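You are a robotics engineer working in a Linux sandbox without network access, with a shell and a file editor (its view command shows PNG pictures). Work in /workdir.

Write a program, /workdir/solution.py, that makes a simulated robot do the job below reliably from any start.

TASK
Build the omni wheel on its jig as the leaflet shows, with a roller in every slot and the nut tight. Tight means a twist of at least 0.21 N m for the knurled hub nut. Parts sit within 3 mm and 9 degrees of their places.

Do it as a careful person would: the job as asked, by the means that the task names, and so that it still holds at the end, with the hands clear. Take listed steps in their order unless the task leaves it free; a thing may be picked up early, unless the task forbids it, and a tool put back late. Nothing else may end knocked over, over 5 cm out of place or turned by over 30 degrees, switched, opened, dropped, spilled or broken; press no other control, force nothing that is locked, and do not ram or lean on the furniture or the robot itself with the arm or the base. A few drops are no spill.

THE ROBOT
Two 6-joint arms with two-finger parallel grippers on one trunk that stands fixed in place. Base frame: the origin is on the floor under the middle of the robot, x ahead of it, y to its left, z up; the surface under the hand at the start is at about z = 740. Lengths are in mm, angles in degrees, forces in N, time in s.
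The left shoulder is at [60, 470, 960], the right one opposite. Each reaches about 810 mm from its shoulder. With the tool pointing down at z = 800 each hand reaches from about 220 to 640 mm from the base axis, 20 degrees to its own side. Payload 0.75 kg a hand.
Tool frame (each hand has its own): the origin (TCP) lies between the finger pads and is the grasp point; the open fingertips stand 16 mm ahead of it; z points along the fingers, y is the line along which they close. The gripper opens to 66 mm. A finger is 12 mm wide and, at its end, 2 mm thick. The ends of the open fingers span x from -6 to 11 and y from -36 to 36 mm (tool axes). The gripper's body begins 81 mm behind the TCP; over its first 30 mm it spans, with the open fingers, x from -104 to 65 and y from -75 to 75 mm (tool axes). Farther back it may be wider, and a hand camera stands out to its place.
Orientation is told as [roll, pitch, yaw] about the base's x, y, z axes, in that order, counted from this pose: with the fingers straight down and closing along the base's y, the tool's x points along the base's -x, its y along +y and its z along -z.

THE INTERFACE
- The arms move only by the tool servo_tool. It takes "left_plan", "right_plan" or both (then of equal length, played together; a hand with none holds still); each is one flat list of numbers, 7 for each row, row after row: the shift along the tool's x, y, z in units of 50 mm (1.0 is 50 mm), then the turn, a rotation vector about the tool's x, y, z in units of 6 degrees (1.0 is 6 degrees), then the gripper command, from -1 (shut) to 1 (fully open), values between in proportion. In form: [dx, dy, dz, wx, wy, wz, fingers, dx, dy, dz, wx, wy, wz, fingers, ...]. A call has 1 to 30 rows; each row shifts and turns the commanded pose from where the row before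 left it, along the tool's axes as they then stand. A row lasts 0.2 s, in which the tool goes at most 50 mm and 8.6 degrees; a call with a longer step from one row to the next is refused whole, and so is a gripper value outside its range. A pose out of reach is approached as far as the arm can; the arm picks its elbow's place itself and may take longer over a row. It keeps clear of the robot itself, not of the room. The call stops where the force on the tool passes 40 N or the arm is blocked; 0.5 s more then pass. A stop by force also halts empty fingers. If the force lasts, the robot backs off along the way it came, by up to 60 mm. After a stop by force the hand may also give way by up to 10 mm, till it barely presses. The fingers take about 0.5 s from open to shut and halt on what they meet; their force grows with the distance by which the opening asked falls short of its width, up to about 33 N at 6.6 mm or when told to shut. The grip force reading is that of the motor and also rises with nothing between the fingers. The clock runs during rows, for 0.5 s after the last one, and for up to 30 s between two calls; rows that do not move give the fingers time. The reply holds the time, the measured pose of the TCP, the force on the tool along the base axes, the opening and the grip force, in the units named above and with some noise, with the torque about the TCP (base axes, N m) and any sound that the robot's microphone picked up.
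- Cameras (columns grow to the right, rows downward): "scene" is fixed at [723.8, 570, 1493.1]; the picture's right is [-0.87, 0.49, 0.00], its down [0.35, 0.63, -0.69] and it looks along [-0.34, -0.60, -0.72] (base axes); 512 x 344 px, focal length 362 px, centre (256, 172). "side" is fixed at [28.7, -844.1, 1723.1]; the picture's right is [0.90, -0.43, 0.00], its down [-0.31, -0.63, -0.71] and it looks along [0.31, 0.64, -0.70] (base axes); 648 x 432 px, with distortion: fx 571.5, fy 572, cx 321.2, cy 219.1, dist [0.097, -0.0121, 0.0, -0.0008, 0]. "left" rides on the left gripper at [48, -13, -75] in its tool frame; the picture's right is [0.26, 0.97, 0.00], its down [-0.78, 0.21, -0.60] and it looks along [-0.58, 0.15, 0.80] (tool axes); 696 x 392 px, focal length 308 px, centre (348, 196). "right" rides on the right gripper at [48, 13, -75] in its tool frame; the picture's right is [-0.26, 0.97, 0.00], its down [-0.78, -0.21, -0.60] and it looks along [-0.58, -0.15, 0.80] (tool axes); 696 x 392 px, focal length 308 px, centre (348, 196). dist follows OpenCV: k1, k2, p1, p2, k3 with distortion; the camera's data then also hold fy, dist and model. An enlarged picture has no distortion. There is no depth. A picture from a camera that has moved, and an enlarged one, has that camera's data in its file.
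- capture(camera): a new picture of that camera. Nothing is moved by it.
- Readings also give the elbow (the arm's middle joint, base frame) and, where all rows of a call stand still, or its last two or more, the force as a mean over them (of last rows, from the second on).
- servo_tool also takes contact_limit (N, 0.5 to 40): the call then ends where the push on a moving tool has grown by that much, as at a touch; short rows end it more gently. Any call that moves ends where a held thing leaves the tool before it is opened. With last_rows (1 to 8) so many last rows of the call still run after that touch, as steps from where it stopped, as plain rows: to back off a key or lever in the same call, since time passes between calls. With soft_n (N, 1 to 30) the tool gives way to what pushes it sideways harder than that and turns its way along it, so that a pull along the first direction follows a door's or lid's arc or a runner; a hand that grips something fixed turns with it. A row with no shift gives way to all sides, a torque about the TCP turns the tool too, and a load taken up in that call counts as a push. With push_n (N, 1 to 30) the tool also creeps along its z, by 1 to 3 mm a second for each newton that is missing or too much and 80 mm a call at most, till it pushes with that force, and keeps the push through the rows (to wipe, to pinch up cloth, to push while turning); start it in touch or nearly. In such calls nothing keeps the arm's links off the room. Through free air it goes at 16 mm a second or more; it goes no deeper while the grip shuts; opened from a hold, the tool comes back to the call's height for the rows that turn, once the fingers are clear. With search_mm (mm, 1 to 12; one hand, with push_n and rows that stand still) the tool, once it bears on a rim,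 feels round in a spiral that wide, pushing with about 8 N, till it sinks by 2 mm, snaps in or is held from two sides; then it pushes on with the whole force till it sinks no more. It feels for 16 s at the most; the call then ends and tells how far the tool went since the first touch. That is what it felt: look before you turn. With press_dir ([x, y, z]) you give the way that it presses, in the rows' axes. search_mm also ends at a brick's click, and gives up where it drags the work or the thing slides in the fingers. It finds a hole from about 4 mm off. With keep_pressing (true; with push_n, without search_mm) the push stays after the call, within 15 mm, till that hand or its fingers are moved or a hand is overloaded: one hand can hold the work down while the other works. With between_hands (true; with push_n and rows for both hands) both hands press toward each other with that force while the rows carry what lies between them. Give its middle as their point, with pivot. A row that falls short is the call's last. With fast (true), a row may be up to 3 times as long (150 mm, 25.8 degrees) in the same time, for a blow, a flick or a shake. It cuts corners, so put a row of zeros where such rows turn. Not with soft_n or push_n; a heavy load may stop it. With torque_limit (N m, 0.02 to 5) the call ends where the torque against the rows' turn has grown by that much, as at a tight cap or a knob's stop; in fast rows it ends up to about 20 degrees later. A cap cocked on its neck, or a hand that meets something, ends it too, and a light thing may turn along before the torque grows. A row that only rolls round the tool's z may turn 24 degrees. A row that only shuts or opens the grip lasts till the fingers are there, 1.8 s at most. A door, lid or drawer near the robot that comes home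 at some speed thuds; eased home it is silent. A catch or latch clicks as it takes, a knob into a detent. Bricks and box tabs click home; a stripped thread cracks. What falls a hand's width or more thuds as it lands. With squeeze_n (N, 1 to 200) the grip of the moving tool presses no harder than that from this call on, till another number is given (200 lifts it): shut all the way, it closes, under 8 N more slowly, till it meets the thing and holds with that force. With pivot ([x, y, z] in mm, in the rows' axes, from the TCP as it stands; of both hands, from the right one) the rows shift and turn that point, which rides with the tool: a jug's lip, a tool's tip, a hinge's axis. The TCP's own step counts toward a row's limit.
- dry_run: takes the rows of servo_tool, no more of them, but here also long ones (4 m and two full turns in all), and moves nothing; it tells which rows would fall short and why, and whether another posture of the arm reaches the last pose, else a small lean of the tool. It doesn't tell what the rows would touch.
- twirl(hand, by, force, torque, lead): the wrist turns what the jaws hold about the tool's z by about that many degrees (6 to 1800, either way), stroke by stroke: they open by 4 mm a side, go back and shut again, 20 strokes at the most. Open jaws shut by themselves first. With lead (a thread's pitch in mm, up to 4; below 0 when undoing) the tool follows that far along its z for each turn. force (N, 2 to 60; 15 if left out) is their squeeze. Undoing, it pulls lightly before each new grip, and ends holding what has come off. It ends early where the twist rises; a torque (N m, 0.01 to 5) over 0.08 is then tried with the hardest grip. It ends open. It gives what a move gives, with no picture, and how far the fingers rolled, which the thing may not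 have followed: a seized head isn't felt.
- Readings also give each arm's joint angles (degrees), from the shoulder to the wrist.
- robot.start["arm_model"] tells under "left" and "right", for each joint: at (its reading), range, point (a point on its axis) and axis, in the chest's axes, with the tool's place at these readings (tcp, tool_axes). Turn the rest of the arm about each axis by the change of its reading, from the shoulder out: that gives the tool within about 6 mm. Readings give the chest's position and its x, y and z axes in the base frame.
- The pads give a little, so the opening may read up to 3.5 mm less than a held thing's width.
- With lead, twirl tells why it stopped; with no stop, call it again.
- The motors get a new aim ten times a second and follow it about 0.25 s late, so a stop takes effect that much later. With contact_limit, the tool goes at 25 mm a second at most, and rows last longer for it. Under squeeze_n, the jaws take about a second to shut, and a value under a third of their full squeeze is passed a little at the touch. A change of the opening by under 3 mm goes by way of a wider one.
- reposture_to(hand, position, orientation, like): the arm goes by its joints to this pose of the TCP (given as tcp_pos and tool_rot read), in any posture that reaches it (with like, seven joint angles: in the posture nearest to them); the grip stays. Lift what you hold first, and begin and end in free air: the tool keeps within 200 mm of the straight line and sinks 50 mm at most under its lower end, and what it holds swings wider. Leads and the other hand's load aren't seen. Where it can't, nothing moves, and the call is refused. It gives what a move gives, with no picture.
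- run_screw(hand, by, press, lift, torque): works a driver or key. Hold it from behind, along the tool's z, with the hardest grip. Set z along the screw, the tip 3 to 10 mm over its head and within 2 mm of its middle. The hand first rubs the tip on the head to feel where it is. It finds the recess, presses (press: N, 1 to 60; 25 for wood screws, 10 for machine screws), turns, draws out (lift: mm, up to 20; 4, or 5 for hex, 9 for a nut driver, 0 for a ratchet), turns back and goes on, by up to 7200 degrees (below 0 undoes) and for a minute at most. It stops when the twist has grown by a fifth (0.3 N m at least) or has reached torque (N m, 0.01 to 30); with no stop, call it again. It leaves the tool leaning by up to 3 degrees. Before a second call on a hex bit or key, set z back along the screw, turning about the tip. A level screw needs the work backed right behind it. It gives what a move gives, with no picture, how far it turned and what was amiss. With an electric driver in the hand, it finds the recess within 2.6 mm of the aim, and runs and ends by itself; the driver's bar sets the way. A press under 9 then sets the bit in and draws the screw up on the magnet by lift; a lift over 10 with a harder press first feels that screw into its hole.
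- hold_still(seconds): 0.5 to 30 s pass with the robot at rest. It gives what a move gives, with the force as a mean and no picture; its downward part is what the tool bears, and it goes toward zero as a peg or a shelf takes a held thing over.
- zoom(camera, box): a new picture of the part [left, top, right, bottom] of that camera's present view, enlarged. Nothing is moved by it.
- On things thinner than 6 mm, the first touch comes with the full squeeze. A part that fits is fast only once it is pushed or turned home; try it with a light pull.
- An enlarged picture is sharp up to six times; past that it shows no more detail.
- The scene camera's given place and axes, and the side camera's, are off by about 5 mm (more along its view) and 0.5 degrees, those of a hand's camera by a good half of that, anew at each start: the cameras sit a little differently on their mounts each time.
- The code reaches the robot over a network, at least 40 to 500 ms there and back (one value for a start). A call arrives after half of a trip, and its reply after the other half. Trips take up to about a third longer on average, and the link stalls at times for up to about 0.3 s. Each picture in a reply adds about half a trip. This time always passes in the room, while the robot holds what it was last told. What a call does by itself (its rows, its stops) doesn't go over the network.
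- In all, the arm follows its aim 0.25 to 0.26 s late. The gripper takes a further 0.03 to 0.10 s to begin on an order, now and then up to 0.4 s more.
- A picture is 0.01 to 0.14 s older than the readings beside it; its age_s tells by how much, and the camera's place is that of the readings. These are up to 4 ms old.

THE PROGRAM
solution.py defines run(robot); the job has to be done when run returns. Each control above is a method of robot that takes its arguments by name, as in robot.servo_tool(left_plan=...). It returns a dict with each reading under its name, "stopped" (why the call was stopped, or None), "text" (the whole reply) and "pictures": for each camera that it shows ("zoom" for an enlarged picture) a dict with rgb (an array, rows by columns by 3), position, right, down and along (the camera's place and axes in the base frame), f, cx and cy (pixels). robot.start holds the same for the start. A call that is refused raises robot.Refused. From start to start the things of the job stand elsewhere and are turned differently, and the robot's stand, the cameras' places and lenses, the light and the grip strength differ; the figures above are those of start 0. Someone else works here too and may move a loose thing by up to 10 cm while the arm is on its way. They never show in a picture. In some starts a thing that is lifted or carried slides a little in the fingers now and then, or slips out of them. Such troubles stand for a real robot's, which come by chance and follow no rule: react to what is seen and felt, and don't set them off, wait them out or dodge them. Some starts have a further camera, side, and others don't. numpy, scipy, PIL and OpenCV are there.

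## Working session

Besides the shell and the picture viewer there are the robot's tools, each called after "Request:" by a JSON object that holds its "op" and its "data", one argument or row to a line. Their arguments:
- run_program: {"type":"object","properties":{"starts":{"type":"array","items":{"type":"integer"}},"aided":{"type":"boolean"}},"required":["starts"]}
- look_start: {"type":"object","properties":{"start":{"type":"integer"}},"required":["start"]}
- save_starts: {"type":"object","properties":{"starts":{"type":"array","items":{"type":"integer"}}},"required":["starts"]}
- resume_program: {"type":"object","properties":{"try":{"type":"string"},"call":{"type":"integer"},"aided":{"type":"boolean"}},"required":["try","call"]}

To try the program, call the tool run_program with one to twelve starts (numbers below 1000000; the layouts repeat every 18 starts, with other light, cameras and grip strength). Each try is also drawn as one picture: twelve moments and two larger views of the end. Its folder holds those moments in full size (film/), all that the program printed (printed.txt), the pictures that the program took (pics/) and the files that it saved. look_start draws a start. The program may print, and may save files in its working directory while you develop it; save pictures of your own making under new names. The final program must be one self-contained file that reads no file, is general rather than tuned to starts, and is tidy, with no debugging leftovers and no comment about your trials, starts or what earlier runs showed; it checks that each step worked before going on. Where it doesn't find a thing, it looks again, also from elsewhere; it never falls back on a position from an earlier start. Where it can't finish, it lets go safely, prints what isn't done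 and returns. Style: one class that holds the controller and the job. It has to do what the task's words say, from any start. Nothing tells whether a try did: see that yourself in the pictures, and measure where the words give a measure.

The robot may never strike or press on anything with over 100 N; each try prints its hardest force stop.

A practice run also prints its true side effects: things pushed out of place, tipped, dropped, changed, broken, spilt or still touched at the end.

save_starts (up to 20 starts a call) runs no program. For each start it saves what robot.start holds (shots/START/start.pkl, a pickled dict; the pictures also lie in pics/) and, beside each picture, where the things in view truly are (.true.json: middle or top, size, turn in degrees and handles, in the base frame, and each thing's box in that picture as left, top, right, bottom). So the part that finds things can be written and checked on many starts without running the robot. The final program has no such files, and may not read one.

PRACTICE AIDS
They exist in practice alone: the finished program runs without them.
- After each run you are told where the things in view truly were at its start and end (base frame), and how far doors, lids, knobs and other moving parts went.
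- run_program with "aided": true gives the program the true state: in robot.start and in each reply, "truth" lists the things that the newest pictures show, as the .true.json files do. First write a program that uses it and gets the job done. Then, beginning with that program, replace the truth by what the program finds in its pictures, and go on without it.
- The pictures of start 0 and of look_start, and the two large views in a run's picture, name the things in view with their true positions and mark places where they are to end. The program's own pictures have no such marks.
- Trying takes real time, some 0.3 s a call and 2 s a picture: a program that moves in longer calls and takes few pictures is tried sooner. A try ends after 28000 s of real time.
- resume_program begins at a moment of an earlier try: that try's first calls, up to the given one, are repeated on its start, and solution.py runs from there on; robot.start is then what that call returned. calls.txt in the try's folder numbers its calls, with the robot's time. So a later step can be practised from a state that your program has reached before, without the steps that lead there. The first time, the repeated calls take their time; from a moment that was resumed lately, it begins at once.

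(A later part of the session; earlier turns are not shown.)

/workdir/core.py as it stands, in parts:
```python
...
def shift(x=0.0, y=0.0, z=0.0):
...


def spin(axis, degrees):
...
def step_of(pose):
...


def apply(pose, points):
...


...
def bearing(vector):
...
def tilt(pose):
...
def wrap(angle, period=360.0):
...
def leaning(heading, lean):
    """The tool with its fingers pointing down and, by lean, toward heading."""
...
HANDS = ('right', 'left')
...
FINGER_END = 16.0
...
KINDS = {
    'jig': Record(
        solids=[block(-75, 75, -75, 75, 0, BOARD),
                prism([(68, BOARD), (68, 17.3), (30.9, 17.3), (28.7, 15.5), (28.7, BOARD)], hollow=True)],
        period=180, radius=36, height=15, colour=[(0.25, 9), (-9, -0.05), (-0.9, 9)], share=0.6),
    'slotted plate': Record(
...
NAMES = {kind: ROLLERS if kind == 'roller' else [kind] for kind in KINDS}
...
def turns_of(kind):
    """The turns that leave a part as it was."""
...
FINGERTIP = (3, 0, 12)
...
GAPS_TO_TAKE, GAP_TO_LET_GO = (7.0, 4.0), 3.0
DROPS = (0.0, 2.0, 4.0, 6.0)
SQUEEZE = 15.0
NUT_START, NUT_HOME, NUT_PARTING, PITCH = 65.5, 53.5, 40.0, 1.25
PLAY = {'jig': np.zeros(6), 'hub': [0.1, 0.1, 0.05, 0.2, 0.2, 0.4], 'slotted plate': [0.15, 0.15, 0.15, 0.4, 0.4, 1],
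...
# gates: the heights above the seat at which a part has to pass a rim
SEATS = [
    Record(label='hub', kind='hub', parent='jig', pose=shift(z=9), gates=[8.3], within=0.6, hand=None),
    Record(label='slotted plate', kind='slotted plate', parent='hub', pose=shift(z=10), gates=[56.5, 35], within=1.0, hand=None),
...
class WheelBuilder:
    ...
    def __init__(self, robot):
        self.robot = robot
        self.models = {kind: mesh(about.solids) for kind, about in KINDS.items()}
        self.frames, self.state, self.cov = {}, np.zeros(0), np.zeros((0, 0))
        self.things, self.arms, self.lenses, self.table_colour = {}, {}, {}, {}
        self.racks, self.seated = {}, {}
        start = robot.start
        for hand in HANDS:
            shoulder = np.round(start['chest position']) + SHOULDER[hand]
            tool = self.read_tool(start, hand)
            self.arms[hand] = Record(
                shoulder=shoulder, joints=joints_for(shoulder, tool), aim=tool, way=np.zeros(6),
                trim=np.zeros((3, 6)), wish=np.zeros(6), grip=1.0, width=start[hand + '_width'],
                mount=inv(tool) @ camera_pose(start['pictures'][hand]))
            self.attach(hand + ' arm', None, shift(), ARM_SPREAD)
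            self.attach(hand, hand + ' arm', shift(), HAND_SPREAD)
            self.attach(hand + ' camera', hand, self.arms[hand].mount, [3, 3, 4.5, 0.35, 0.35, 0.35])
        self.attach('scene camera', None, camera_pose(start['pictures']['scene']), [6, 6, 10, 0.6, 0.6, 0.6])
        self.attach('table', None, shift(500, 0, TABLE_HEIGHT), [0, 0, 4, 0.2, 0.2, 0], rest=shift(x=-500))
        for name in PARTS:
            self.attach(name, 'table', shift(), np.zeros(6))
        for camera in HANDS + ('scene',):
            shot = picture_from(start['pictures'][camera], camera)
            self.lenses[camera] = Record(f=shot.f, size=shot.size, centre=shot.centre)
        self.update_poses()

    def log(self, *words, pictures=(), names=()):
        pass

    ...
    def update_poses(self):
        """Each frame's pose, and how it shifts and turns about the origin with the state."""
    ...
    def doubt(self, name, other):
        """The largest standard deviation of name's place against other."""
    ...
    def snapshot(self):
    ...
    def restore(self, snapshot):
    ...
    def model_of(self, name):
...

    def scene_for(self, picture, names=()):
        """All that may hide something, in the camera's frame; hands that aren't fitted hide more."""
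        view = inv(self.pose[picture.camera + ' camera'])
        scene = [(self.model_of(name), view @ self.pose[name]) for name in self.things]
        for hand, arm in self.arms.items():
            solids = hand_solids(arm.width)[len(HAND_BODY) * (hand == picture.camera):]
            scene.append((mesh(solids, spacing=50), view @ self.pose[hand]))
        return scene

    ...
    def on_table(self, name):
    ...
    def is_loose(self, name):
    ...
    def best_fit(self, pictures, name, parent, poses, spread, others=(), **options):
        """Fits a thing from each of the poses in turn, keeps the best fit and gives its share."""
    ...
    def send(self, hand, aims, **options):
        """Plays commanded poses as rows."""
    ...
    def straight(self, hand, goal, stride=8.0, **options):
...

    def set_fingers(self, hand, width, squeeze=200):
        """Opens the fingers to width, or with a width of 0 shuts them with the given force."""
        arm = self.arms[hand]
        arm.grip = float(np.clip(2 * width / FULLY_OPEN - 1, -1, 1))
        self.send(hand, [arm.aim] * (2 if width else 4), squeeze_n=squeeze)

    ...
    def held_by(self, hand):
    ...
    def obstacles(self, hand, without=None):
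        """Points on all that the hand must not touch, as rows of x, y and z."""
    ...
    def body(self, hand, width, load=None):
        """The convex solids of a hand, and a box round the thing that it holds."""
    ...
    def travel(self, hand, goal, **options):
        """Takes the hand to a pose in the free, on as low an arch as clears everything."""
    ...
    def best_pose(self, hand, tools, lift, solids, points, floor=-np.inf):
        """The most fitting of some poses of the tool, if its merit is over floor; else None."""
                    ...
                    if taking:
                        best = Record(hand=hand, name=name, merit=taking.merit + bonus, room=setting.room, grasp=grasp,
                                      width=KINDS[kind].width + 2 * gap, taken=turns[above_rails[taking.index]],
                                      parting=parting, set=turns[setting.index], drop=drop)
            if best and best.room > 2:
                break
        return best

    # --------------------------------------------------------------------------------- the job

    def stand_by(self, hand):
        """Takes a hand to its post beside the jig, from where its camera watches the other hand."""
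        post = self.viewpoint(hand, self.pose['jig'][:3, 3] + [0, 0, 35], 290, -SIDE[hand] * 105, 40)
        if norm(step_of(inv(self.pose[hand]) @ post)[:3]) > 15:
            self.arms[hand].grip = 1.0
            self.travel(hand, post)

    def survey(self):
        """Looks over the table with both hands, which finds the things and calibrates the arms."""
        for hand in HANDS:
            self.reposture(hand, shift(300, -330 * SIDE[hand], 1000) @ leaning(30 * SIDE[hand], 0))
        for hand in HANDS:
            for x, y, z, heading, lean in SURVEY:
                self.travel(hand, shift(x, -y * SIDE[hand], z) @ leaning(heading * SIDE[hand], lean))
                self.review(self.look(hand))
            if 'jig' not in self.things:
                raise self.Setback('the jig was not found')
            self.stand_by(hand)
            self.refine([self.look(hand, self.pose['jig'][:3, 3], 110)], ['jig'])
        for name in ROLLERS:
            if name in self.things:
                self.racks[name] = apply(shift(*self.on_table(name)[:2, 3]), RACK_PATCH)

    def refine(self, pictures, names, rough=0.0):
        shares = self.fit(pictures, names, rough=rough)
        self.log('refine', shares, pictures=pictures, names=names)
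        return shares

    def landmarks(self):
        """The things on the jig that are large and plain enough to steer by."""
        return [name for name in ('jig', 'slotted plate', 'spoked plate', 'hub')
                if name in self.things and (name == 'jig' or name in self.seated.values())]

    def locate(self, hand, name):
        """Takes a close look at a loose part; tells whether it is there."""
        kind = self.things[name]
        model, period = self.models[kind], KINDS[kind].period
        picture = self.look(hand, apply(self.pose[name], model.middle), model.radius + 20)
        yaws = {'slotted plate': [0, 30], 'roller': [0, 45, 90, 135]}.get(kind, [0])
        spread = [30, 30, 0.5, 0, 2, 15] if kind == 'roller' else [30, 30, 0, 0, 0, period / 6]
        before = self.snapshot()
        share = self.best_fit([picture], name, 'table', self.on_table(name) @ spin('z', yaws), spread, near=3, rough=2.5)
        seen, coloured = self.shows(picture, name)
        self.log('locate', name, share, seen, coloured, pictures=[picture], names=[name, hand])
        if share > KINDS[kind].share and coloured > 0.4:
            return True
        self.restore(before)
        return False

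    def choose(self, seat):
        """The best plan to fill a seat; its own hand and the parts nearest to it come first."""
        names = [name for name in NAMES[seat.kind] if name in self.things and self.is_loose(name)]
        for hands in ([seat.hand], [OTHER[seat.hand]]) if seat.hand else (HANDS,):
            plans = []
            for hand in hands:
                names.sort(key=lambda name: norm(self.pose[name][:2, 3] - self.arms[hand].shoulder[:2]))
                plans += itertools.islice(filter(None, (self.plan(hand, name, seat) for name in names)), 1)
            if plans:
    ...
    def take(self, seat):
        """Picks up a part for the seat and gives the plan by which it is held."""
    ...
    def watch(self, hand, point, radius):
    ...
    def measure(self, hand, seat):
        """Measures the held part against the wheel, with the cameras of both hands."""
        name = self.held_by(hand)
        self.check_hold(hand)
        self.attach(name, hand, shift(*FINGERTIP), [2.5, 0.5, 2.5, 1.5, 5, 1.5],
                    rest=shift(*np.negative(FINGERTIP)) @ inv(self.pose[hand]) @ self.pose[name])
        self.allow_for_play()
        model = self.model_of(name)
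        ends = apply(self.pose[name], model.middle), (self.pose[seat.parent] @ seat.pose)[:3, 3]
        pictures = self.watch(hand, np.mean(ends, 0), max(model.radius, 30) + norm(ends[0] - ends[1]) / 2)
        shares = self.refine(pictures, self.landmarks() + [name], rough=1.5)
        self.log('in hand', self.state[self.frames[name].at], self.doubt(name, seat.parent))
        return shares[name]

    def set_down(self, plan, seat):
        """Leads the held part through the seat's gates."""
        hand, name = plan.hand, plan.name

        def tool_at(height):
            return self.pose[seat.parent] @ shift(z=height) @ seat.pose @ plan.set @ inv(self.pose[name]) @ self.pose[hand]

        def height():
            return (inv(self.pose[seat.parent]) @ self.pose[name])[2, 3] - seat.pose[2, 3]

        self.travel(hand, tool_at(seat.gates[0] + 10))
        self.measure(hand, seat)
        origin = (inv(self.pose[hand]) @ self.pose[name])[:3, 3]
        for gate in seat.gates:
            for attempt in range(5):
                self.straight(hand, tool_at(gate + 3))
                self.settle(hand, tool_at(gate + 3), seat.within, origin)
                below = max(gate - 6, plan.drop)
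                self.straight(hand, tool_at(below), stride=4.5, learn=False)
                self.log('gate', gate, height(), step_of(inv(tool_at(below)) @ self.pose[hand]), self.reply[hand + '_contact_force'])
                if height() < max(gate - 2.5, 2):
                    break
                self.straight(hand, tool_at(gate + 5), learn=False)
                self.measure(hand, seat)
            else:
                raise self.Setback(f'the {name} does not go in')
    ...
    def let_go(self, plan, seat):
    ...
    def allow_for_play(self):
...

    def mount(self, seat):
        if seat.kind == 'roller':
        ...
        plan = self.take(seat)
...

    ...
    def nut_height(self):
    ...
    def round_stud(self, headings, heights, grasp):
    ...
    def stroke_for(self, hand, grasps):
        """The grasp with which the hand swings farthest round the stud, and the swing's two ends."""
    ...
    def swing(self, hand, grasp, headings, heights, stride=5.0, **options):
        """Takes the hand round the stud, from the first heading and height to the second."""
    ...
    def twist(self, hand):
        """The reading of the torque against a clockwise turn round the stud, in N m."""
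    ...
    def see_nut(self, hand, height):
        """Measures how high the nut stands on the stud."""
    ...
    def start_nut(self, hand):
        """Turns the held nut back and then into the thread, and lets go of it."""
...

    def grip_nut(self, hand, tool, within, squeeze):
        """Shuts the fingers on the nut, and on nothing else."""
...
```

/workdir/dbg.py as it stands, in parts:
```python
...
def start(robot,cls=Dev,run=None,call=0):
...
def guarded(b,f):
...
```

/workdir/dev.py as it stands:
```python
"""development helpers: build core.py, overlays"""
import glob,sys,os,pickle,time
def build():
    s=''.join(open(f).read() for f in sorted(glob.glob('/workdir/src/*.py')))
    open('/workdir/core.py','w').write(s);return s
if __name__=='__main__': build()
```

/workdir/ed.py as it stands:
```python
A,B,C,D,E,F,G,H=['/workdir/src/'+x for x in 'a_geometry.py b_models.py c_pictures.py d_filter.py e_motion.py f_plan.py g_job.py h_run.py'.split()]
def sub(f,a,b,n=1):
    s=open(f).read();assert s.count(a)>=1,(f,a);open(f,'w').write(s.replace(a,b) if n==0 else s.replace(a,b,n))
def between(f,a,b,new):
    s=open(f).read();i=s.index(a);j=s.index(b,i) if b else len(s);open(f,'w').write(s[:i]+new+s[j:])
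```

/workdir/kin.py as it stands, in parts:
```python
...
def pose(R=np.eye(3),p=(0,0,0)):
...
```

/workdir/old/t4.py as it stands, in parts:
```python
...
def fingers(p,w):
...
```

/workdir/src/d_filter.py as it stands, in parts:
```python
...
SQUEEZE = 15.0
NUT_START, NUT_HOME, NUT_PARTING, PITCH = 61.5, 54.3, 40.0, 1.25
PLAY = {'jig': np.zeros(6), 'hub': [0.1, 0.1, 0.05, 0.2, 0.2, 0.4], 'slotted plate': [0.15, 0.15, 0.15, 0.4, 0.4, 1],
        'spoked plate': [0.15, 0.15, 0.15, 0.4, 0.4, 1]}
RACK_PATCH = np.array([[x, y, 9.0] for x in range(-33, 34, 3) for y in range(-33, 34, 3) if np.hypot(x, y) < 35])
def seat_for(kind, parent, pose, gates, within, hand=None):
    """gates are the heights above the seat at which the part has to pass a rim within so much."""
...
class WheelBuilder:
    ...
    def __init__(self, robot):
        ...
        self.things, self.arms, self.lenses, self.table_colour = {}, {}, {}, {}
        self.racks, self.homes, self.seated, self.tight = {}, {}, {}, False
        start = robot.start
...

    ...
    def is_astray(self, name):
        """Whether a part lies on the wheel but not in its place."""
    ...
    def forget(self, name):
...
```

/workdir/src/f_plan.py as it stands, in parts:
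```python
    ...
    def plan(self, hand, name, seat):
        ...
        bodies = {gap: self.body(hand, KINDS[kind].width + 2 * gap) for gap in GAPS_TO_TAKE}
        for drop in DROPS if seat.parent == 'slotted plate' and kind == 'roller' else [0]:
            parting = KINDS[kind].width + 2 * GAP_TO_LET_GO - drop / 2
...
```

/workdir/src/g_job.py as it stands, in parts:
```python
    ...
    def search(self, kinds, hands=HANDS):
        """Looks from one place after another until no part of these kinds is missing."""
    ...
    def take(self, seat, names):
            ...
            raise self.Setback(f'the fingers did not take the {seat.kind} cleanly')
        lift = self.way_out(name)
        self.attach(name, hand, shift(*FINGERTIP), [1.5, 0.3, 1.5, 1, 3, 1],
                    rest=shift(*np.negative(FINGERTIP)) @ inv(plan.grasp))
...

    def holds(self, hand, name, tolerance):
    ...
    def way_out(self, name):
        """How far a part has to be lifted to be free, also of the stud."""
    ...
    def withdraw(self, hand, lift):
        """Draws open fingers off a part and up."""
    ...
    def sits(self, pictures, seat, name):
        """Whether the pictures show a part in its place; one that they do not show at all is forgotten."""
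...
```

```bash
cd /workdir; cat > /tmp/p.py <<'EOF'
from ed import *
N='/workdir/src/g_nut.py'
sub(D,"SQUEEZE = 15.0\n","SQUEEZE, HARDEST, PAD_GIVE = 15.0, 200.0, 0.9\nSTUD_TOP = 75.5\n")
sub(D,"NUT_START, NUT_HOME, NUT_PARTING, PITCH = 61.5, 54.3, 40.0, 1.25\n","NUT_START, NUT_HOME, NUT_PARTING, PITCH = 61.5, 54.3, 40.0, 1.25\nTURNING_GRASPS = shift(x=8) @ leaning(0, [42, 44, 46, 48, 50]) @ shift(-8.5, 0, -FINGER_END)\n")
sub(D,"grip=1.0, width","grip=1.0, plan=None, width")
sub(D,"def scene_for(self, picture, names=()):\n        \"\"\"All that may hide something, in the camera's frame; hands that aren't fitted hide more.\"\"\"","def scene_for(self, picture):\n        \"\"\"All that may hide something, in the camera's frame.\"\"\"")
sub(E,"squeeze=200","squeeze=HARDEST")
# replanning with the grasp as it is
open(F,'a').write('''
    def replan(self, plan, seat):
        """Fits a plan to the way in which the part now lies in the fingers."""
        plan.grasp = inv(self.pose[plan.name]) @ self.pose[plan.hand]
        turns, solids = turns_of(seat.kind), self.body(plan.hand, plan.parting)
        for drop in drops_for(seat):
            tools = self.pose[seat.parent] @ shift(z=drop) @ seat.pose @ turns @ plan.grasp
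            setting = self.best_pose(plan.hand, tools, seat.gates[0] + 10, solids, self.obstacles(plan.hand))
            if setting:
                plan.set, plan.drop = turns[setting.index], drop
                return
        raise self.Setback(f'the {seat.kind} cannot be set down as it is held')
''')
sub(F,"for drop in DROPS if seat.parent == 'slotted plate' and kind == 'roller' else [0]:","for drop in drops_for(seat):")
sub(D,"DROPS = (0.0, 2.0, 4.0, 6.0)\n","")
sub(D,"SEATS = [\n",'''def drops_for(seat):
    """The heights from which a part may be let fall into its seat, where the fingers have no room."""
    return (0.0, 2.0, 4.0, 6.0) if seat.kind == 'roller' else (0.0,)


SEATS = [
''')
sub(G,"        lift = self.way_out(name)\n","        lift, self.arms[hand].plan = self.way_out(name), plan\n        if self.is_loose(name):\n            self.homes[name] = self.on_table(name)\n")
between(G,"        shares = self.refine(pictures, self.landmarks() + [name], rough=1.5)\n        self.log('in hand'","    def set_down",'''        held, before = inv(self.pose[hand]) @ self.pose[name], self.snapshot()
        share = self.refine(pictures, self.landmarks() + [name], rough=1.5)[name]
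        if share < KINDS[seat.kind].share:
            self.restore(before)
            poses = shift(*FINGERTIP) @ spin('y', [0, -15, 15, -30, 30]) @ shift(*np.negative(FINGERTIP)) @ held
            share = self.best_fit(pictures, name, hand, poses, [5, 5, 5, 6, 6, 6], self.landmarks(), near=8, rough=2.5)
        self.log('in hand', share, step_of(inv(self.pose[name]) @ self.pose[hand] @ inv(self.arms[hand].plan.grasp)), self.doubt(name, seat.parent), pictures=pictures * (share < 0.5), names=[name])

''')
sub(G,"        self.measure(hand, seat)\n        for gate in seat.gates:","""        self.measure(hand, seat)
        slid = step_of(inv(self.pose[name] @ plan.grasp) @ self.pose[hand])
        if norm(slid[:3]) > 4 or norm(slid[3:]) > 10:
            self.replan(plan, seat)
            self.travel(hand, tool_at(seat.gates[0] + 10))
            self.measure(hand, seat)
        for gate in seat.gates:""")
between(G,"    def mount(self, seat):",None,'''    def check(self, seat, name, hand):
        """Notes a part as seated if both cameras show it so."""
        self.allow_for_play()
        model = self.model_of(name)
        if not self.sits(self.watch(hand, apply(self.pose[name], model.middle), model.radius + 20), seat, name):
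            raise self.Setback(f'the {seat.label} does not sit in its place')
        self.seated[seat.label] = name

    def mount(self, seat, names):
        if seat.kind == 'roller':
            azimuth = 30 * round((seat.azimuth - bearing(self.pose[seat.parent][:2, 0])) / 30)
            seat.pose = spin('z', azimuth) @ shift(52.3, 0, 12) @ spin('z', 90)
        plan = self.take(seat, names)
        self.set_down(plan, seat)
        if seat.kind == 'nut':
            self.start_nut(plan.hand)
        else:
            self.let_go(plan, seat)
            self.check(seat, plan.name, plan.hand)
''')
between(N,"        self.update_poses()\n        return stroke.last","    def grip_nut","""        self.update_poses()
        self.seated['nut'], self.turner = 'nut', hand

""")
sub(D,"self.racks, self.homes, self.seated, self.tight = {}, {}, {}, False","self.racks, self.homes, self.seated, self.tight, self.turner = {}, {}, {}, False, HANDS[0]")
open(H,'w').write('''
    # --------------------------------------------------------------------------------- the job

    def put_back(self, hand):
        """Sets the held part down where it was found."""
        plan = self.arms[hand].plan
        seat = seat_for(self.things[plan.name], 'table', self.homes[plan.name], [5], 1.5)
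        self.straight(hand, shift(z=self.way_out(plan.name)) @ self.pose[hand], learn=False)
        self.replan(plan, seat)
        self.set_down(plan, seat)
        self.let_go(plan, seat)

    def clear_hands(self):
        """Leaves both hands empty and away from the things."""
        for hand, arm in self.arms.items():
            self.send(hand, [arm.aim] * 3)
            name = self.held_by(hand)
            if name and self.holds(hand, name, 3.5):
                self.put_back(hand)
                continue
            if name:
                self.forget(name)
            if self.on_table(hand)[2, 3] < 100:
                if arm.grip == -1:
                    self.set_fingers(hand, max(arm.width + 8, 26))
                self.withdraw(hand, 30)

    def advance(self, seats):
        """Does the next step of the job."""
        seat = next((seat for seat in seats if seat.label not in self.seated), None)
        if seat is None:
            return self.screw()
        self.log('checkpoint', seat.label)
        self.search([seat.kind])
        names = [name for name in NAMES[seat.kind] if name in self.things and name not in self.seated.values()]
        self.mount(seat, [name for name in names if self.is_astray(name)] or names)

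    def build(self, seats=SEATS, patience=12):
        setbacks, troubled = 0, False
        while not self.tight and setbacks < patience:
            try:
                if troubled:
                    self.clear_hands()
                    troubled = False
                if 'jig' not in self.things:
                    self.survey()
                self.advance(seats)
            except (self.Setback, self.robot.Refused) as setback:
                print(f'Setback: {setback}')
                self.log('SETBACK', setback)
                setbacks, troubled = setbacks + 1, True
''')
EOF
python3 /tmp/p.py; python3 dev.py
cat > nutexp.py <<'EOF'
from dbg import *
class Exp(Dev):
    def info(s,tag,hand,goal):
        r=s.reply;e=apply(s.pose[hand],(8.5,0,16))-apply(goal,(8.5,0,16))
        snd=[l for l in r['text'].split('\n') if 'sound' in l.lower() or 'crack' in l.lower() or 'click' in l.lower()]
        s.log(tag,'head',s.heading(hand),'e',e,'yaw',step_of(s.pose[hand]@inv(goal))[5],'F',r[hand+'_contact_force'],'M',s.twist(hand),r[hand+'_wrist_torque'],'w',r[hand+'_width'],r[hand+'_grip_force'],r['stopped'] or '',' '.join(snd))
    def heading(s,hand):
        h=bearing((inv(s.pose['hub'])@s.pose[hand])[:2,1])-90
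        return s.mid+wrap(h-s.mid)
    def screw(s):
        hand=s.turner
        st=s.stroke_for(hand,TURNING_GRASPS);s.mid=(st.first+st.last)/2
        s.log('stroke',st.first,st.last,180-tilt(st.grasp))
        z=NUT_START;home=NUT_HOME-0.7
        lev=lambda:max(z-2.5,home+1)
        s.straight(hand,s.round_stud(s.heading(hand),lev(),st.grasp),stride=4)
        def back(k,to,look):
            nonlocal z
            s.swing(hand,st.grasp,[s.heading(hand),to],[lev()]*2,stride=7)
            if look: s.see_nut(hand,z);z=s.nut_height()
            dz=s.grip_nut(hand,s.round_stud(to,lev(),st.grasp),1.0 if k<3 else 1.6,HARDEST)
            return lev()+min(dz,1)-0.5
        def turn(tag,a,b,lv,**o):
            try: s.swing(hand,st.grasp,[a,b],[lv,lv-PITCH*(a-b)/360],learn=False,**o);stop=False
            except s.Setback: stop=True
            s.info(tag,hand,s.round_stud(s.heading(hand) if stop else b,lv,st.grasp));return stop
        stops=0
        for k in range(40):
            lv=back(k,st.first,k<3 or k%4==0 or z<home+1.2)
            stop=turn(f'turn{k}',st.first,st.last,lv,torque_limit=s.limit)
            z-=PITCH*(st.first-s.heading(hand))/360
            s.set_fingers(hand,NUT_PARTING)
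            stops=stops+1 if stop and z<home+1 else 0
            if stops==2: break
        s.log('checkpoint','home')
        def steps(tag,a,n,d):
            lv=back(9,a,True)
            for j in range(n): 
                if turn(f'{tag}{j}',a+j*d,a+(j+1)*d,lv,rest=2): break
            s.set_fingers(hand,NUT_PARTING)
        if s.undo_first:
            steps('undo',s.mid-20,10,5);steps('redo',s.mid+30,14,-5)
        else:
            for lim in (0.35,0.5,0.8):
                lv=back(9,s.mid+30,True);turn(f'limit{lim}',s.mid+30,s.mid-30,lv,torque_limit=lim);s.set_fingers(hand,NUT_PARTING)
        steps('over',s.mid+30,12,-5);steps('over',s.mid+30,6,-10)
        steps('undo',s.mid-30,12,5);steps('undo',s.mid-30,6,10)
        s.see_nut(hand,z);s.withdraw(hand,30);s.tight=True
EOF
cat > solution.py <<'EOF'
import sys,os;sys.path.insert(0,'/workdir')
from nutexp import *
def run(robot):
    n=int(os.getcwd().split('start')[-1])
    b=start(robot,Exp);b.limit=[0.15,0.25,0.25][n%3];b.undo_first=n%2
    t=time.time()
    guarded(b,lambda:b.build([s for s in SEATS if s.kind in('hub','collar','nut')],5))
    print('real',time.time()-t,time.strftime('%H:%M:%S'))
EOF
python3 -c "import nutexp"; python3 -m pyflakes core.py 2>&1 | head
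```

```text
python3.13: No module named pyflakes
```

Request:
{"op": "run_program", "data": {
  "starts": [3,5,6,7,8,13],
  "aided": true
}}

```text
start 3: the program ran to its end; ended at 76 s after 31 calls; force stops 0; side effects: ow hub is still touched; picture: runs/020_start3/film.png
truly, at the start (base frame, mm): hexagon hub middle [396.0, -118.0, 773.0], turned -99.0 degrees; slotted plate middle [639.0, 201.0, 748.0], turned -103.0 degrees; spoked plate middle [613.0, -157.0, 750.0], turned -93.0 degrees; clamp collar middle [372.0, -4.0, 744.0], turned -57.0 degrees; rubber roller middle [399.0, 305.0, 756.0], turned -64.0 degrees; rubber roller middle [420.0, 261.0, 756.0], turned -64.0 degrees; rubber roller middle [441.0, 218.0, 756.0], turned -64.0 degrees; rubber roller middle [450.0, 329.0, 756.0], turned -64.0 degrees; rubber roller middle [470.0, 286.0, 756.0], turned -64.0 degrees; rubber roller middle [491.0, 242.0, 756.0], turned -64.0 degrees; rubber roller middle [442.0, -206.0, 756.0], turned -90.0 degrees; rubber roller middle [442.0, -254.0, 756.0], turned -90.0 degrees; rubber roller middle [443.0, -302.0, 756.0], turned -90.0 degrees; rubber roller middle [498.0, -205.0, 756.0], turned -90.0 degrees; rubber roller middle [498.0, -253.0, 756.0], turned -90.0 degrees; rubber roller middle [499.0, -301.0, 756.0], turned -90.0 degrees
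truly, at the end (base frame, mm): hexagon hub middle [566.0, 1.0, 797.0], turned -31.0 degrees; slotted plate middle [639.0, 201.0, 748.0], turned -103.0 degrees; spoked plate middle [613.0, -157.0, 750.0], turned -93.0 degrees; clamp collar middle [372.0, -4.0, 744.0], turned -57.0 degrees; rubber roller middle [399.0, 305.0, 756.0], turned -64.0 degrees; rubber roller middle [420.0, 261.0, 756.0], turned -64.0 degrees; rubber roller middle [441.0, 218.0, 756.0], turned -64.0 degrees; rubber roller middle [450.0, 329.0, 756.0], turned -64.0 degrees; rubber roller middle [470.0, 286.0, 756.0], turned -64.0 degrees; rubber roller middle [491.0, 242.0, 756.0], turned -64.0 degrees; rubber roller middle [442.0, -206.0, 756.0], turned -90.0 degrees; rubber roller middle [442.0, -254.0, 756.0], turned -90.0 degrees; rubber roller middle [443.0, -302.0, 756.0], turned -90.0 degrees; rubber roller middle [498.0, -205.0, 756.0], turned -90.0 degrees; rubber roller middle [498.0, -253.0, 756.0], turned -90.0 degrees; rubber roller middle [499.0, -301.0, 756.0], turned -90.0 degrees
^^
  File "/workdir/core.py", line 1257, in set_down
    self.measure(hand, seat)
    ~~~~~~~~~~~~^^^^^^^^^^^^
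  File "/workdir/core.py", line 1243, in measure
    self.log('in hand', share, step_of(inv(self.pose[name]) @ self.pose[hand] @ inv(self.arms[hand].plan.grasp)), self.doubt(name, seat.parent), pictures=pictures * (share < 0.5), names=[name])
                                                                                                                                                          ~~~~~~~~~^~~~~~~~~~~~~~~
TypeError: can't multiply sequence by non-int of type 'numpy.bool'

real 104.41009163856506 23:03:44

start 5: the program ran to its end; ended at 75 s after 34 calls; force stops 0; side effects: ow hub is still touched; picture: runs/020_start5/film.png
truly, at the start (base frame, mm): hexagon hub middle [501.0, -119.0, 773.0], turned -101.0 degrees; slotted plate middle [638.0, 230.0, 748.0], turned -52.0 degrees; spoked plate middle [632.0, -214.0, 750.0], turned -72.0 degrees; clamp collar middle [419.0, 105.0, 744.0], turned -65.0 degrees; rubber roller middle [433.0, 307.0, 756.0], turned -105.0 degrees; rubber roller middle [420.0, 261.0, 756.0], turned -105.0 degrees; rubber roller middle [408.0, 215.0, 756.0], turned -105.0 degrees; rubber roller middle [487.0, 293.0, 756.0], turned -105.0 degrees; rubber roller middle [474.0, 246.0, 756.0], turned -105.0 degrees; rubber roller middle [462.0, 200.0, 756.0], turned -105.0 degrees; rubber roller middle [400.0, -203.0, 756.0], turned -107.0 degrees; rubber roller middle [386.0, -249.0, 756.0], turned -107.0 degrees; rubber roller middle [372.0, -295.0, 756.0], turned -107.0 degrees; rubber roller middle [453.0, -219.0, 756.0], turned -107.0 degrees; rubber roller middle [439.0, -265.0, 756.0], turned -107.0 degrees; rubber roller middle [426.0, -311.0, 756.0], turned -107.0 degrees
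truly, at the end (base frame, mm): hexagon hub middle [564.0, -2.0, 800.0], turned -30.0 degrees; slotted plate middle [638.0, 230.0, 748.0], turned -52.0 degrees; spoked plate middle [632.0, -214.0, 750.0], turned -72.0 degrees; clamp collar middle [419.0, 105.0, 744.0], turned -65.0 degrees; rubber roller middle [433.0, 307.0, 756.0], turned -105.0 degrees; rubber roller middle [420.0, 261.0, 756.0], turned -105.0 degrees; rubber roller middle [408.0, 215.0, 756.0], turned -105.0 degrees; rubber roller middle [487.0, 293.0, 756.0], turned -105.0 degrees; rubber roller middle [474.0, 246.0, 756.0], turned -105.0 degrees; rubber roller middle [462.0, 200.0, 756.0], turned -105.0 degrees; rubber roller middle [400.0, -203.0, 756.0], turned -107.0 degrees; rubber roller middle [386.0, -249.0, 756.0], turned -107.0 degrees; rubber roller middle [372.0, -295.0, 756.0], turned -107.0 degrees; rubber roller middle [453.0, -219.0, 756.0], turned -107.0 degrees; rubber roller middle [439.0, -265.0, 756.0], turned -107.0 degrees; rubber roller middle [426.0, -311.0, 756.0], turned -107.0 degrees
^^
  File "/workdir/core.py", line 1257, in set_down
    self.measure(hand, seat)
    ~~~~~~~~~~~~^^^^^^^^^^^^
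  File "/workdir/core.py", line 1243, in measure
    self.log('in hand', share, step_of(inv(self.pose[name]) @ self.pose[hand] @ inv(self.arms[hand].plan.grasp)), self.doubt(name, seat.parent), pictures=pictures * (share < 0.5), names=[name])
                                                                                                                                                          ~~~~~~~~~^~~~~~~~~~~~~~~
TypeError: can't multiply sequence by non-int of type 'numpy.bool'

real 109.26484370231628 23:03:47

start 6: the program ran to its end; ended at 73 s after 30 calls; force stops 0; side effects: ow hub is still touched; ow hub does not stay where it was left; picture: runs/020_start6/film.png
truly, at the start (base frame, mm): hexagon hub middle [510.0, -132.0, 773.0], turned -113.0 degrees; slotted plate middle [626.0, 216.0, 748.0], turned -97.0 degrees; spoked plate middle [660.0, -147.0, 750.0], turned -90.0 degrees; clamp collar middle [434.0, 138.0, 744.0], turned -86.0 degrees; rubber roller middle [380.0, 310.0, 756.0], turned -53.0 degrees; rubber roller middle [409.0, 272.0, 756.0], turned -53.0 degrees; rubber roller middle [438.0, 233.0, 756.0], turned -53.0 degrees; rubber roller middle [425.0, 344.0, 756.0], turned -53.0 degrees; rubber roller middle [454.0, 305.0, 756.0], turned -53.0 degrees; rubber roller middle [483.0, 267.0, 756.0], turned -53.0 degrees; rubber roller middle [427.0, -239.0, 756.0], turned -104.0 degrees; rubber roller middle [415.0, -286.0, 756.0], turned -104.0 degrees; rubber roller middle [403.0, -332.0, 756.0], turned -104.0 degrees; rubber roller middle [481.0, -253.0, 756.0], turned -104.0 degrees; rubber roller middle [469.0, -299.0, 756.0], turned -104.0 degrees; rubber roller middle [458.0, -346.0, 756.0],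 turned -104.0 degrees
truly, at the end (base frame, mm): hexagon hub middle [565.0, -2.0, 800.0], turned -30.0 degrees; slotted plate middle [626.0, 216.0, 748.0], turned -97.0 degrees; spoked plate middle [660.0, -147.0, 750.0], turned -90.0 degrees; clamp collar middle [434.0, 138.0, 744.0], turned -86.0 degrees; rubber roller middle [380.0, 310.0, 756.0], turned -53.0 degrees; rubber roller middle [409.0, 272.0, 756.0], turned -53.0 degrees; rubber roller middle [438.0, 233.0, 756.0], turned -53.0 degrees; rubber roller middle [425.0, 344.0, 756.0], turned -53.0 degrees; rubber roller middle [454.0, 305.0, 756.0], turned -53.0 degrees; rubber roller middle [483.0, 267.0, 756.0], turned -53.0 degrees; rubber roller middle [427.0, -239.0, 756.0], turned -104.0 degrees; rubber roller middle [415.0, -286.0, 756.0], turned -104.0 degrees; rubber roller middle [403.0, -332.0, 756.0], turned -104.0 degrees; rubber roller middle [481.0, -253.0, 756.0], turned -104.0 degrees; rubber roller middle [469.0, -299.0, 756.0], turned -104.0 degrees; rubber roller middle [458.0, -346.0, 756.0], turned -104.0 degrees
^^
  File "/workdir/core.py", line 1257, in set_down
    self.measure(hand, seat)
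    ~~~~~~~~~~~~^^^^^^^^^^^^
  File "/workdir/core.py", line 1243, in measure
    self.log('in hand', share, step_of(inv(self.pose[name]) @ self.pose[hand] @ inv(self.arms[hand].plan.grasp)), self.doubt(name, seat.parent), pictures=pictures * (share < 0.5), names=[name])
                                                                                                                                                          ~~~~~~~~~^~~~~~~~~~~~~~~
TypeError: can't multiply sequence by non-int of type 'numpy.bool'

real 114.0864040851593 23:03:26

start 7: the program ran to its end; ended at 75 s after 29 calls; force stops 0; side effects: ow hub is still touched; picture: runs/020_start7/film.png
truly, at the start (base frame, mm): hexagon hub middle [531.0, -91.0, 773.0], turned -44.0 degrees; slotted plate middle [638.0, 171.0, 748.0], turned -95.0 degrees; spoked plate middle [650.0, -163.0, 750.0], turned -110.0 degrees; clamp collar middle [372.0, -2.0, 744.0], turned -97.0 degrees; rubber roller middle [410.0, 315.0, 756.0], turned -93.0 degrees; rubber roller middle [408.0, 267.0, 756.0], turned -93.0 degrees; rubber roller middle [405.0, 219.0, 756.0], turned -93.0 degrees; rubber roller middle [466.0, 313.0, 756.0], turned -93.0 degrees; rubber roller middle [464.0, 265.0, 756.0], turned -93.0 degrees; rubber roller middle [461.0, 217.0, 756.0], turned -93.0 degrees; rubber roller middle [416.0, -237.0, 756.0], turned -106.0 degrees; rubber roller middle [403.0, -283.0, 756.0], turned -106.0 degrees; rubber roller middle [390.0, -330.0, 756.0], turned -106.0 degrees; rubber roller middle [470.0, -252.0, 756.0], turned -106.0 degrees; rubber roller middle [457.0, -299.0, 756.0], turned -106.0 degrees; rubber roller middle [444.0, -345.0, 756.0], turned -106.0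 degrees
truly, at the end (base frame, mm): hexagon hub middle [563.0, 2.0, 799.0], turned -89.0 degrees; slotted plate middle [638.0, 171.0, 748.0], turned -95.0 degrees; spoked plate middle [650.0, -163.0, 750.0], turned -110.0 degrees; clamp collar middle [372.0, -2.0, 744.0], turned -97.0 degrees; rubber roller middle [410.0, 315.0, 756.0], turned -93.0 degrees; rubber roller middle [408.0, 267.0, 756.0], turned -93.0 degrees; rubber roller middle [405.0, 219.0, 756.0], turned -93.0 degrees; rubber roller middle [466.0, 313.0, 756.0], turned -93.0 degrees; rubber roller middle [464.0, 265.0, 756.0], turned -93.0 degrees; rubber roller middle [461.0, 217.0, 756.0], turned -93.0 degrees; rubber roller middle [416.0, -237.0, 756.0], turned -106.0 degrees; rubber roller middle [403.0, -283.0, 756.0], turned -106.0 degrees; rubber roller middle [390.0, -330.0, 756.0], turned -106.0 degrees; rubber roller middle [470.0, -252.0, 756.0], turned -106.0 degrees; rubber roller middle [457.0, -299.0, 756.0], turned -106.0 degrees; rubber roller middle [444.0, -345.0, 756.0], turned -106.0 degrees
^^
  File "/workdir/core.py", line 1257, in set_down
    self.measure(hand, seat)
    ~~~~~~~~~~~~^^^^^^^^^^^^
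  File "/workdir/core.py", line 1243, in measure
    self.log('in hand', share, step_of(inv(self.pose[name]) @ self.pose[hand] @ inv(self.arms[hand].plan.grasp)), self.doubt(name, seat.parent), pictures=pictures * (share < 0.5), names=[name])
                                                                                                                                                          ~~~~~~~~~^~~~~~~~~~~~~~~
TypeError: can't multiply sequence by non-int of type 'numpy.bool'

real 107.93320536613464 23:03:20

start 8: the program ran to its end; ended at 69 s after 30 calls; force stops 0; side effects: ow hub is still touched; picture: runs/020_start8/film.png
truly, at the start (base frame, mm): hexagon hub middle [423.0, -103.0, 773.0], turned -89.0 degrees; slotted plate middle [632.0, 188.0, 748.0], turned -82.0 degrees; spoked plate middle [620.0, -158.0, 750.0], turned -80.0 degrees; clamp collar middle [498.0, 119.0, 744.0], turned -90.0 degrees; rubber roller middle [462.0, 313.0, 756.0], turned -95.0 degrees; rubber roller middle [458.0, 265.0, 756.0], turned -95.0 degrees; rubber roller middle [455.0, 217.0, 756.0], turned -95.0 degrees; rubber roller middle [518.0, 308.0, 756.0], turned -95.0 degrees; rubber roller middle [514.0, 260.0, 756.0], turned -95.0 degrees; rubber roller middle [510.0, 212.0, 756.0], turned -95.0 degrees; rubber roller middle [384.0, -241.0, 756.0], turned -76.0 degrees; rubber roller middle [396.0, -288.0, 756.0], turned -76.0 degrees; rubber roller middle [407.0, -335.0, 756.0], turned -76.0 degrees; rubber roller middle [439.0, -228.0, 756.0], turned -76.0 degrees; rubber roller middle [450.0, -275.0, 756.0], turned -76.0 degrees; rubber roller middle [462.0, -321.0, 756.0], turned -76.0 degrees
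truly, at the end (base frame, mm): hexagon hub middle [564.0, 1.0, 800.0], turned -150.0 degrees; slotted plate middle [632.0, 188.0, 748.0], turned -82.0 degrees; spoked plate middle [620.0, -158.0, 750.0], turned -80.0 degrees; clamp collar middle [498.0, 119.0, 744.0], turned -90.0 degrees; rubber roller middle [462.0, 313.0, 756.0], turned -95.0 degrees; rubber roller middle [458.0, 265.0, 756.0], turned -95.0 degrees; rubber roller middle [455.0, 217.0, 756.0], turned -95.0 degrees; rubber roller middle [518.0, 308.0, 756.0], turned -95.0 degrees; rubber roller middle [514.0, 260.0, 756.0], turned -95.0 degrees; rubber roller middle [510.0, 212.0, 756.0], turned -95.0 degrees; rubber roller middle [384.0, -241.0, 756.0], turned -76.0 degrees; rubber roller middle [396.0, -288.0, 756.0], turned -76.0 degrees; rubber roller middle [407.0, -335.0, 756.0], turned -76.0 degrees; rubber roller middle [439.0, -228.0, 756.0], turned -76.0 degrees; rubber roller middle [450.0, -275.0, 756.0], turned -76.0 degrees; rubber roller middle [462.0, -321.0, 756.0], turned -76.0 degrees
^^
  File "/workdir/core.py", line 1257, in set_down
    self.measure(hand, seat)
    ~~~~~~~~~~~~^^^^^^^^^^^^
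  File "/workdir/core.py", line 1243, in measure
    self.log('in hand', share, step_of(inv(self.pose[name]) @ self.pose[hand] @ inv(self.arms[hand].plan.grasp)), self.doubt(name, seat.parent), pictures=pictures * (share < 0.5), names=[name])
                                                                                                                                                          ~~~~~~~~~^~~~~~~~~~~~~~~
TypeError: can't multiply sequence by non-int of type 'numpy.bool'

real 100.90360379219055 23:03:12

start 13: the program ran to its end; ended at 80 s after 30 calls; force stops 0; side effects: ow hub is still touched; picture: runs/020_start13/film.png
truly, at the start (base frame, mm): hexagon hub middle [532.0, -207.0, 773.0], turned -56.0 degrees; slotted plate middle [601.0, 171.0, 748.0], turned -74.0 degrees; spoked plate middle [649.0, -157.0, 750.0], turned -95.0 degrees; clamp collar middle [431.0, 0.0, 744.0], turned -50.0 degrees; rubber roller middle [416.0, 315.0, 756.0], turned -86.0 degrees; rubber roller middle [419.0, 267.0, 756.0], turned -86.0 degrees; rubber roller middle [423.0, 219.0, 756.0], turned -86.0 degrees; rubber roller middle [472.0, 318.0, 756.0], turned -86.0 degrees; rubber roller middle [475.0, 271.0, 756.0], turned -86.0 degrees; rubber roller middle [478.0, 223.0, 756.0], turned -86.0 degrees; rubber roller middle [399.0, -251.0, 756.0], turned -86.0 degrees; rubber roller middle [403.0, -299.0, 756.0], turned -86.0 degrees; rubber roller middle [406.0, -347.0, 756.0], turned -86.0 degrees; rubber roller middle [455.0, -247.0, 756.0], turned -86.0 degrees; rubber roller middle [458.0, -295.0, 756.0], turned -86.0 degrees; rubber roller middle [462.0, -343.0, 756.0], turned -86.0 degrees
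truly, at the end (base frame, mm): hexagon hub middle [563.0, -2.0, 797.0], turned 30.0 degrees; slotted plate middle [601.0, 171.0, 748.0], turned -74.0 degrees; spoked plate middle [649.0, -157.0, 750.0], turned -95.0 degrees; clamp collar middle [431.0, 0.0, 744.0], turned -50.0 degrees; rubber roller middle [416.0, 315.0, 756.0], turned -86.0 degrees; rubber roller middle [419.0, 267.0, 756.0], turned -86.0 degrees; rubber roller middle [423.0, 219.0, 756.0], turned -86.0 degrees; rubber roller middle [472.0, 318.0, 756.0], turned -86.0 degrees; rubber roller middle [475.0, 271.0, 756.0], turned -86.0 degrees; rubber roller middle [478.0, 223.0, 756.0], turned -86.0 degrees; rubber roller middle [399.0, -251.0, 756.0], turned -86.0 degrees; rubber roller middle [403.0, -299.0, 756.0], turned -86.0 degrees; rubber roller middle [406.0, -347.0, 756.0], turned -86.0 degrees; rubber roller middle [455.0, -247.0, 756.0], turned -86.0 degrees; rubber roller middle [458.0, -295.0, 756.0], turned -86.0 degrees; rubber roller middle [462.0, -343.0, 756.0], turned -86.0 degrees
^^
  File "/workdir/core.py", line 1257, in set_down
    self.measure(hand, seat)
    ~~~~~~~~~~~~^^^^^^^^^^^^
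  File "/workdir/core.py", line 1243, in measure
    self.log('in hand', share, step_of(inv(self.pose[name]) @ self.pose[hand] @ inv(self.arms[hand].plan.grasp)), self.doubt(name, seat.parent), pictures=pictures * (share < 0.5), names=[name])
                                                                                                                                                          ~~~~~~~~~^~~~~~~~~~~~~~~
TypeError: can't multiply sequence by non-int of type 'numpy.bool'

real 115.37492632865906 23:03:27
```

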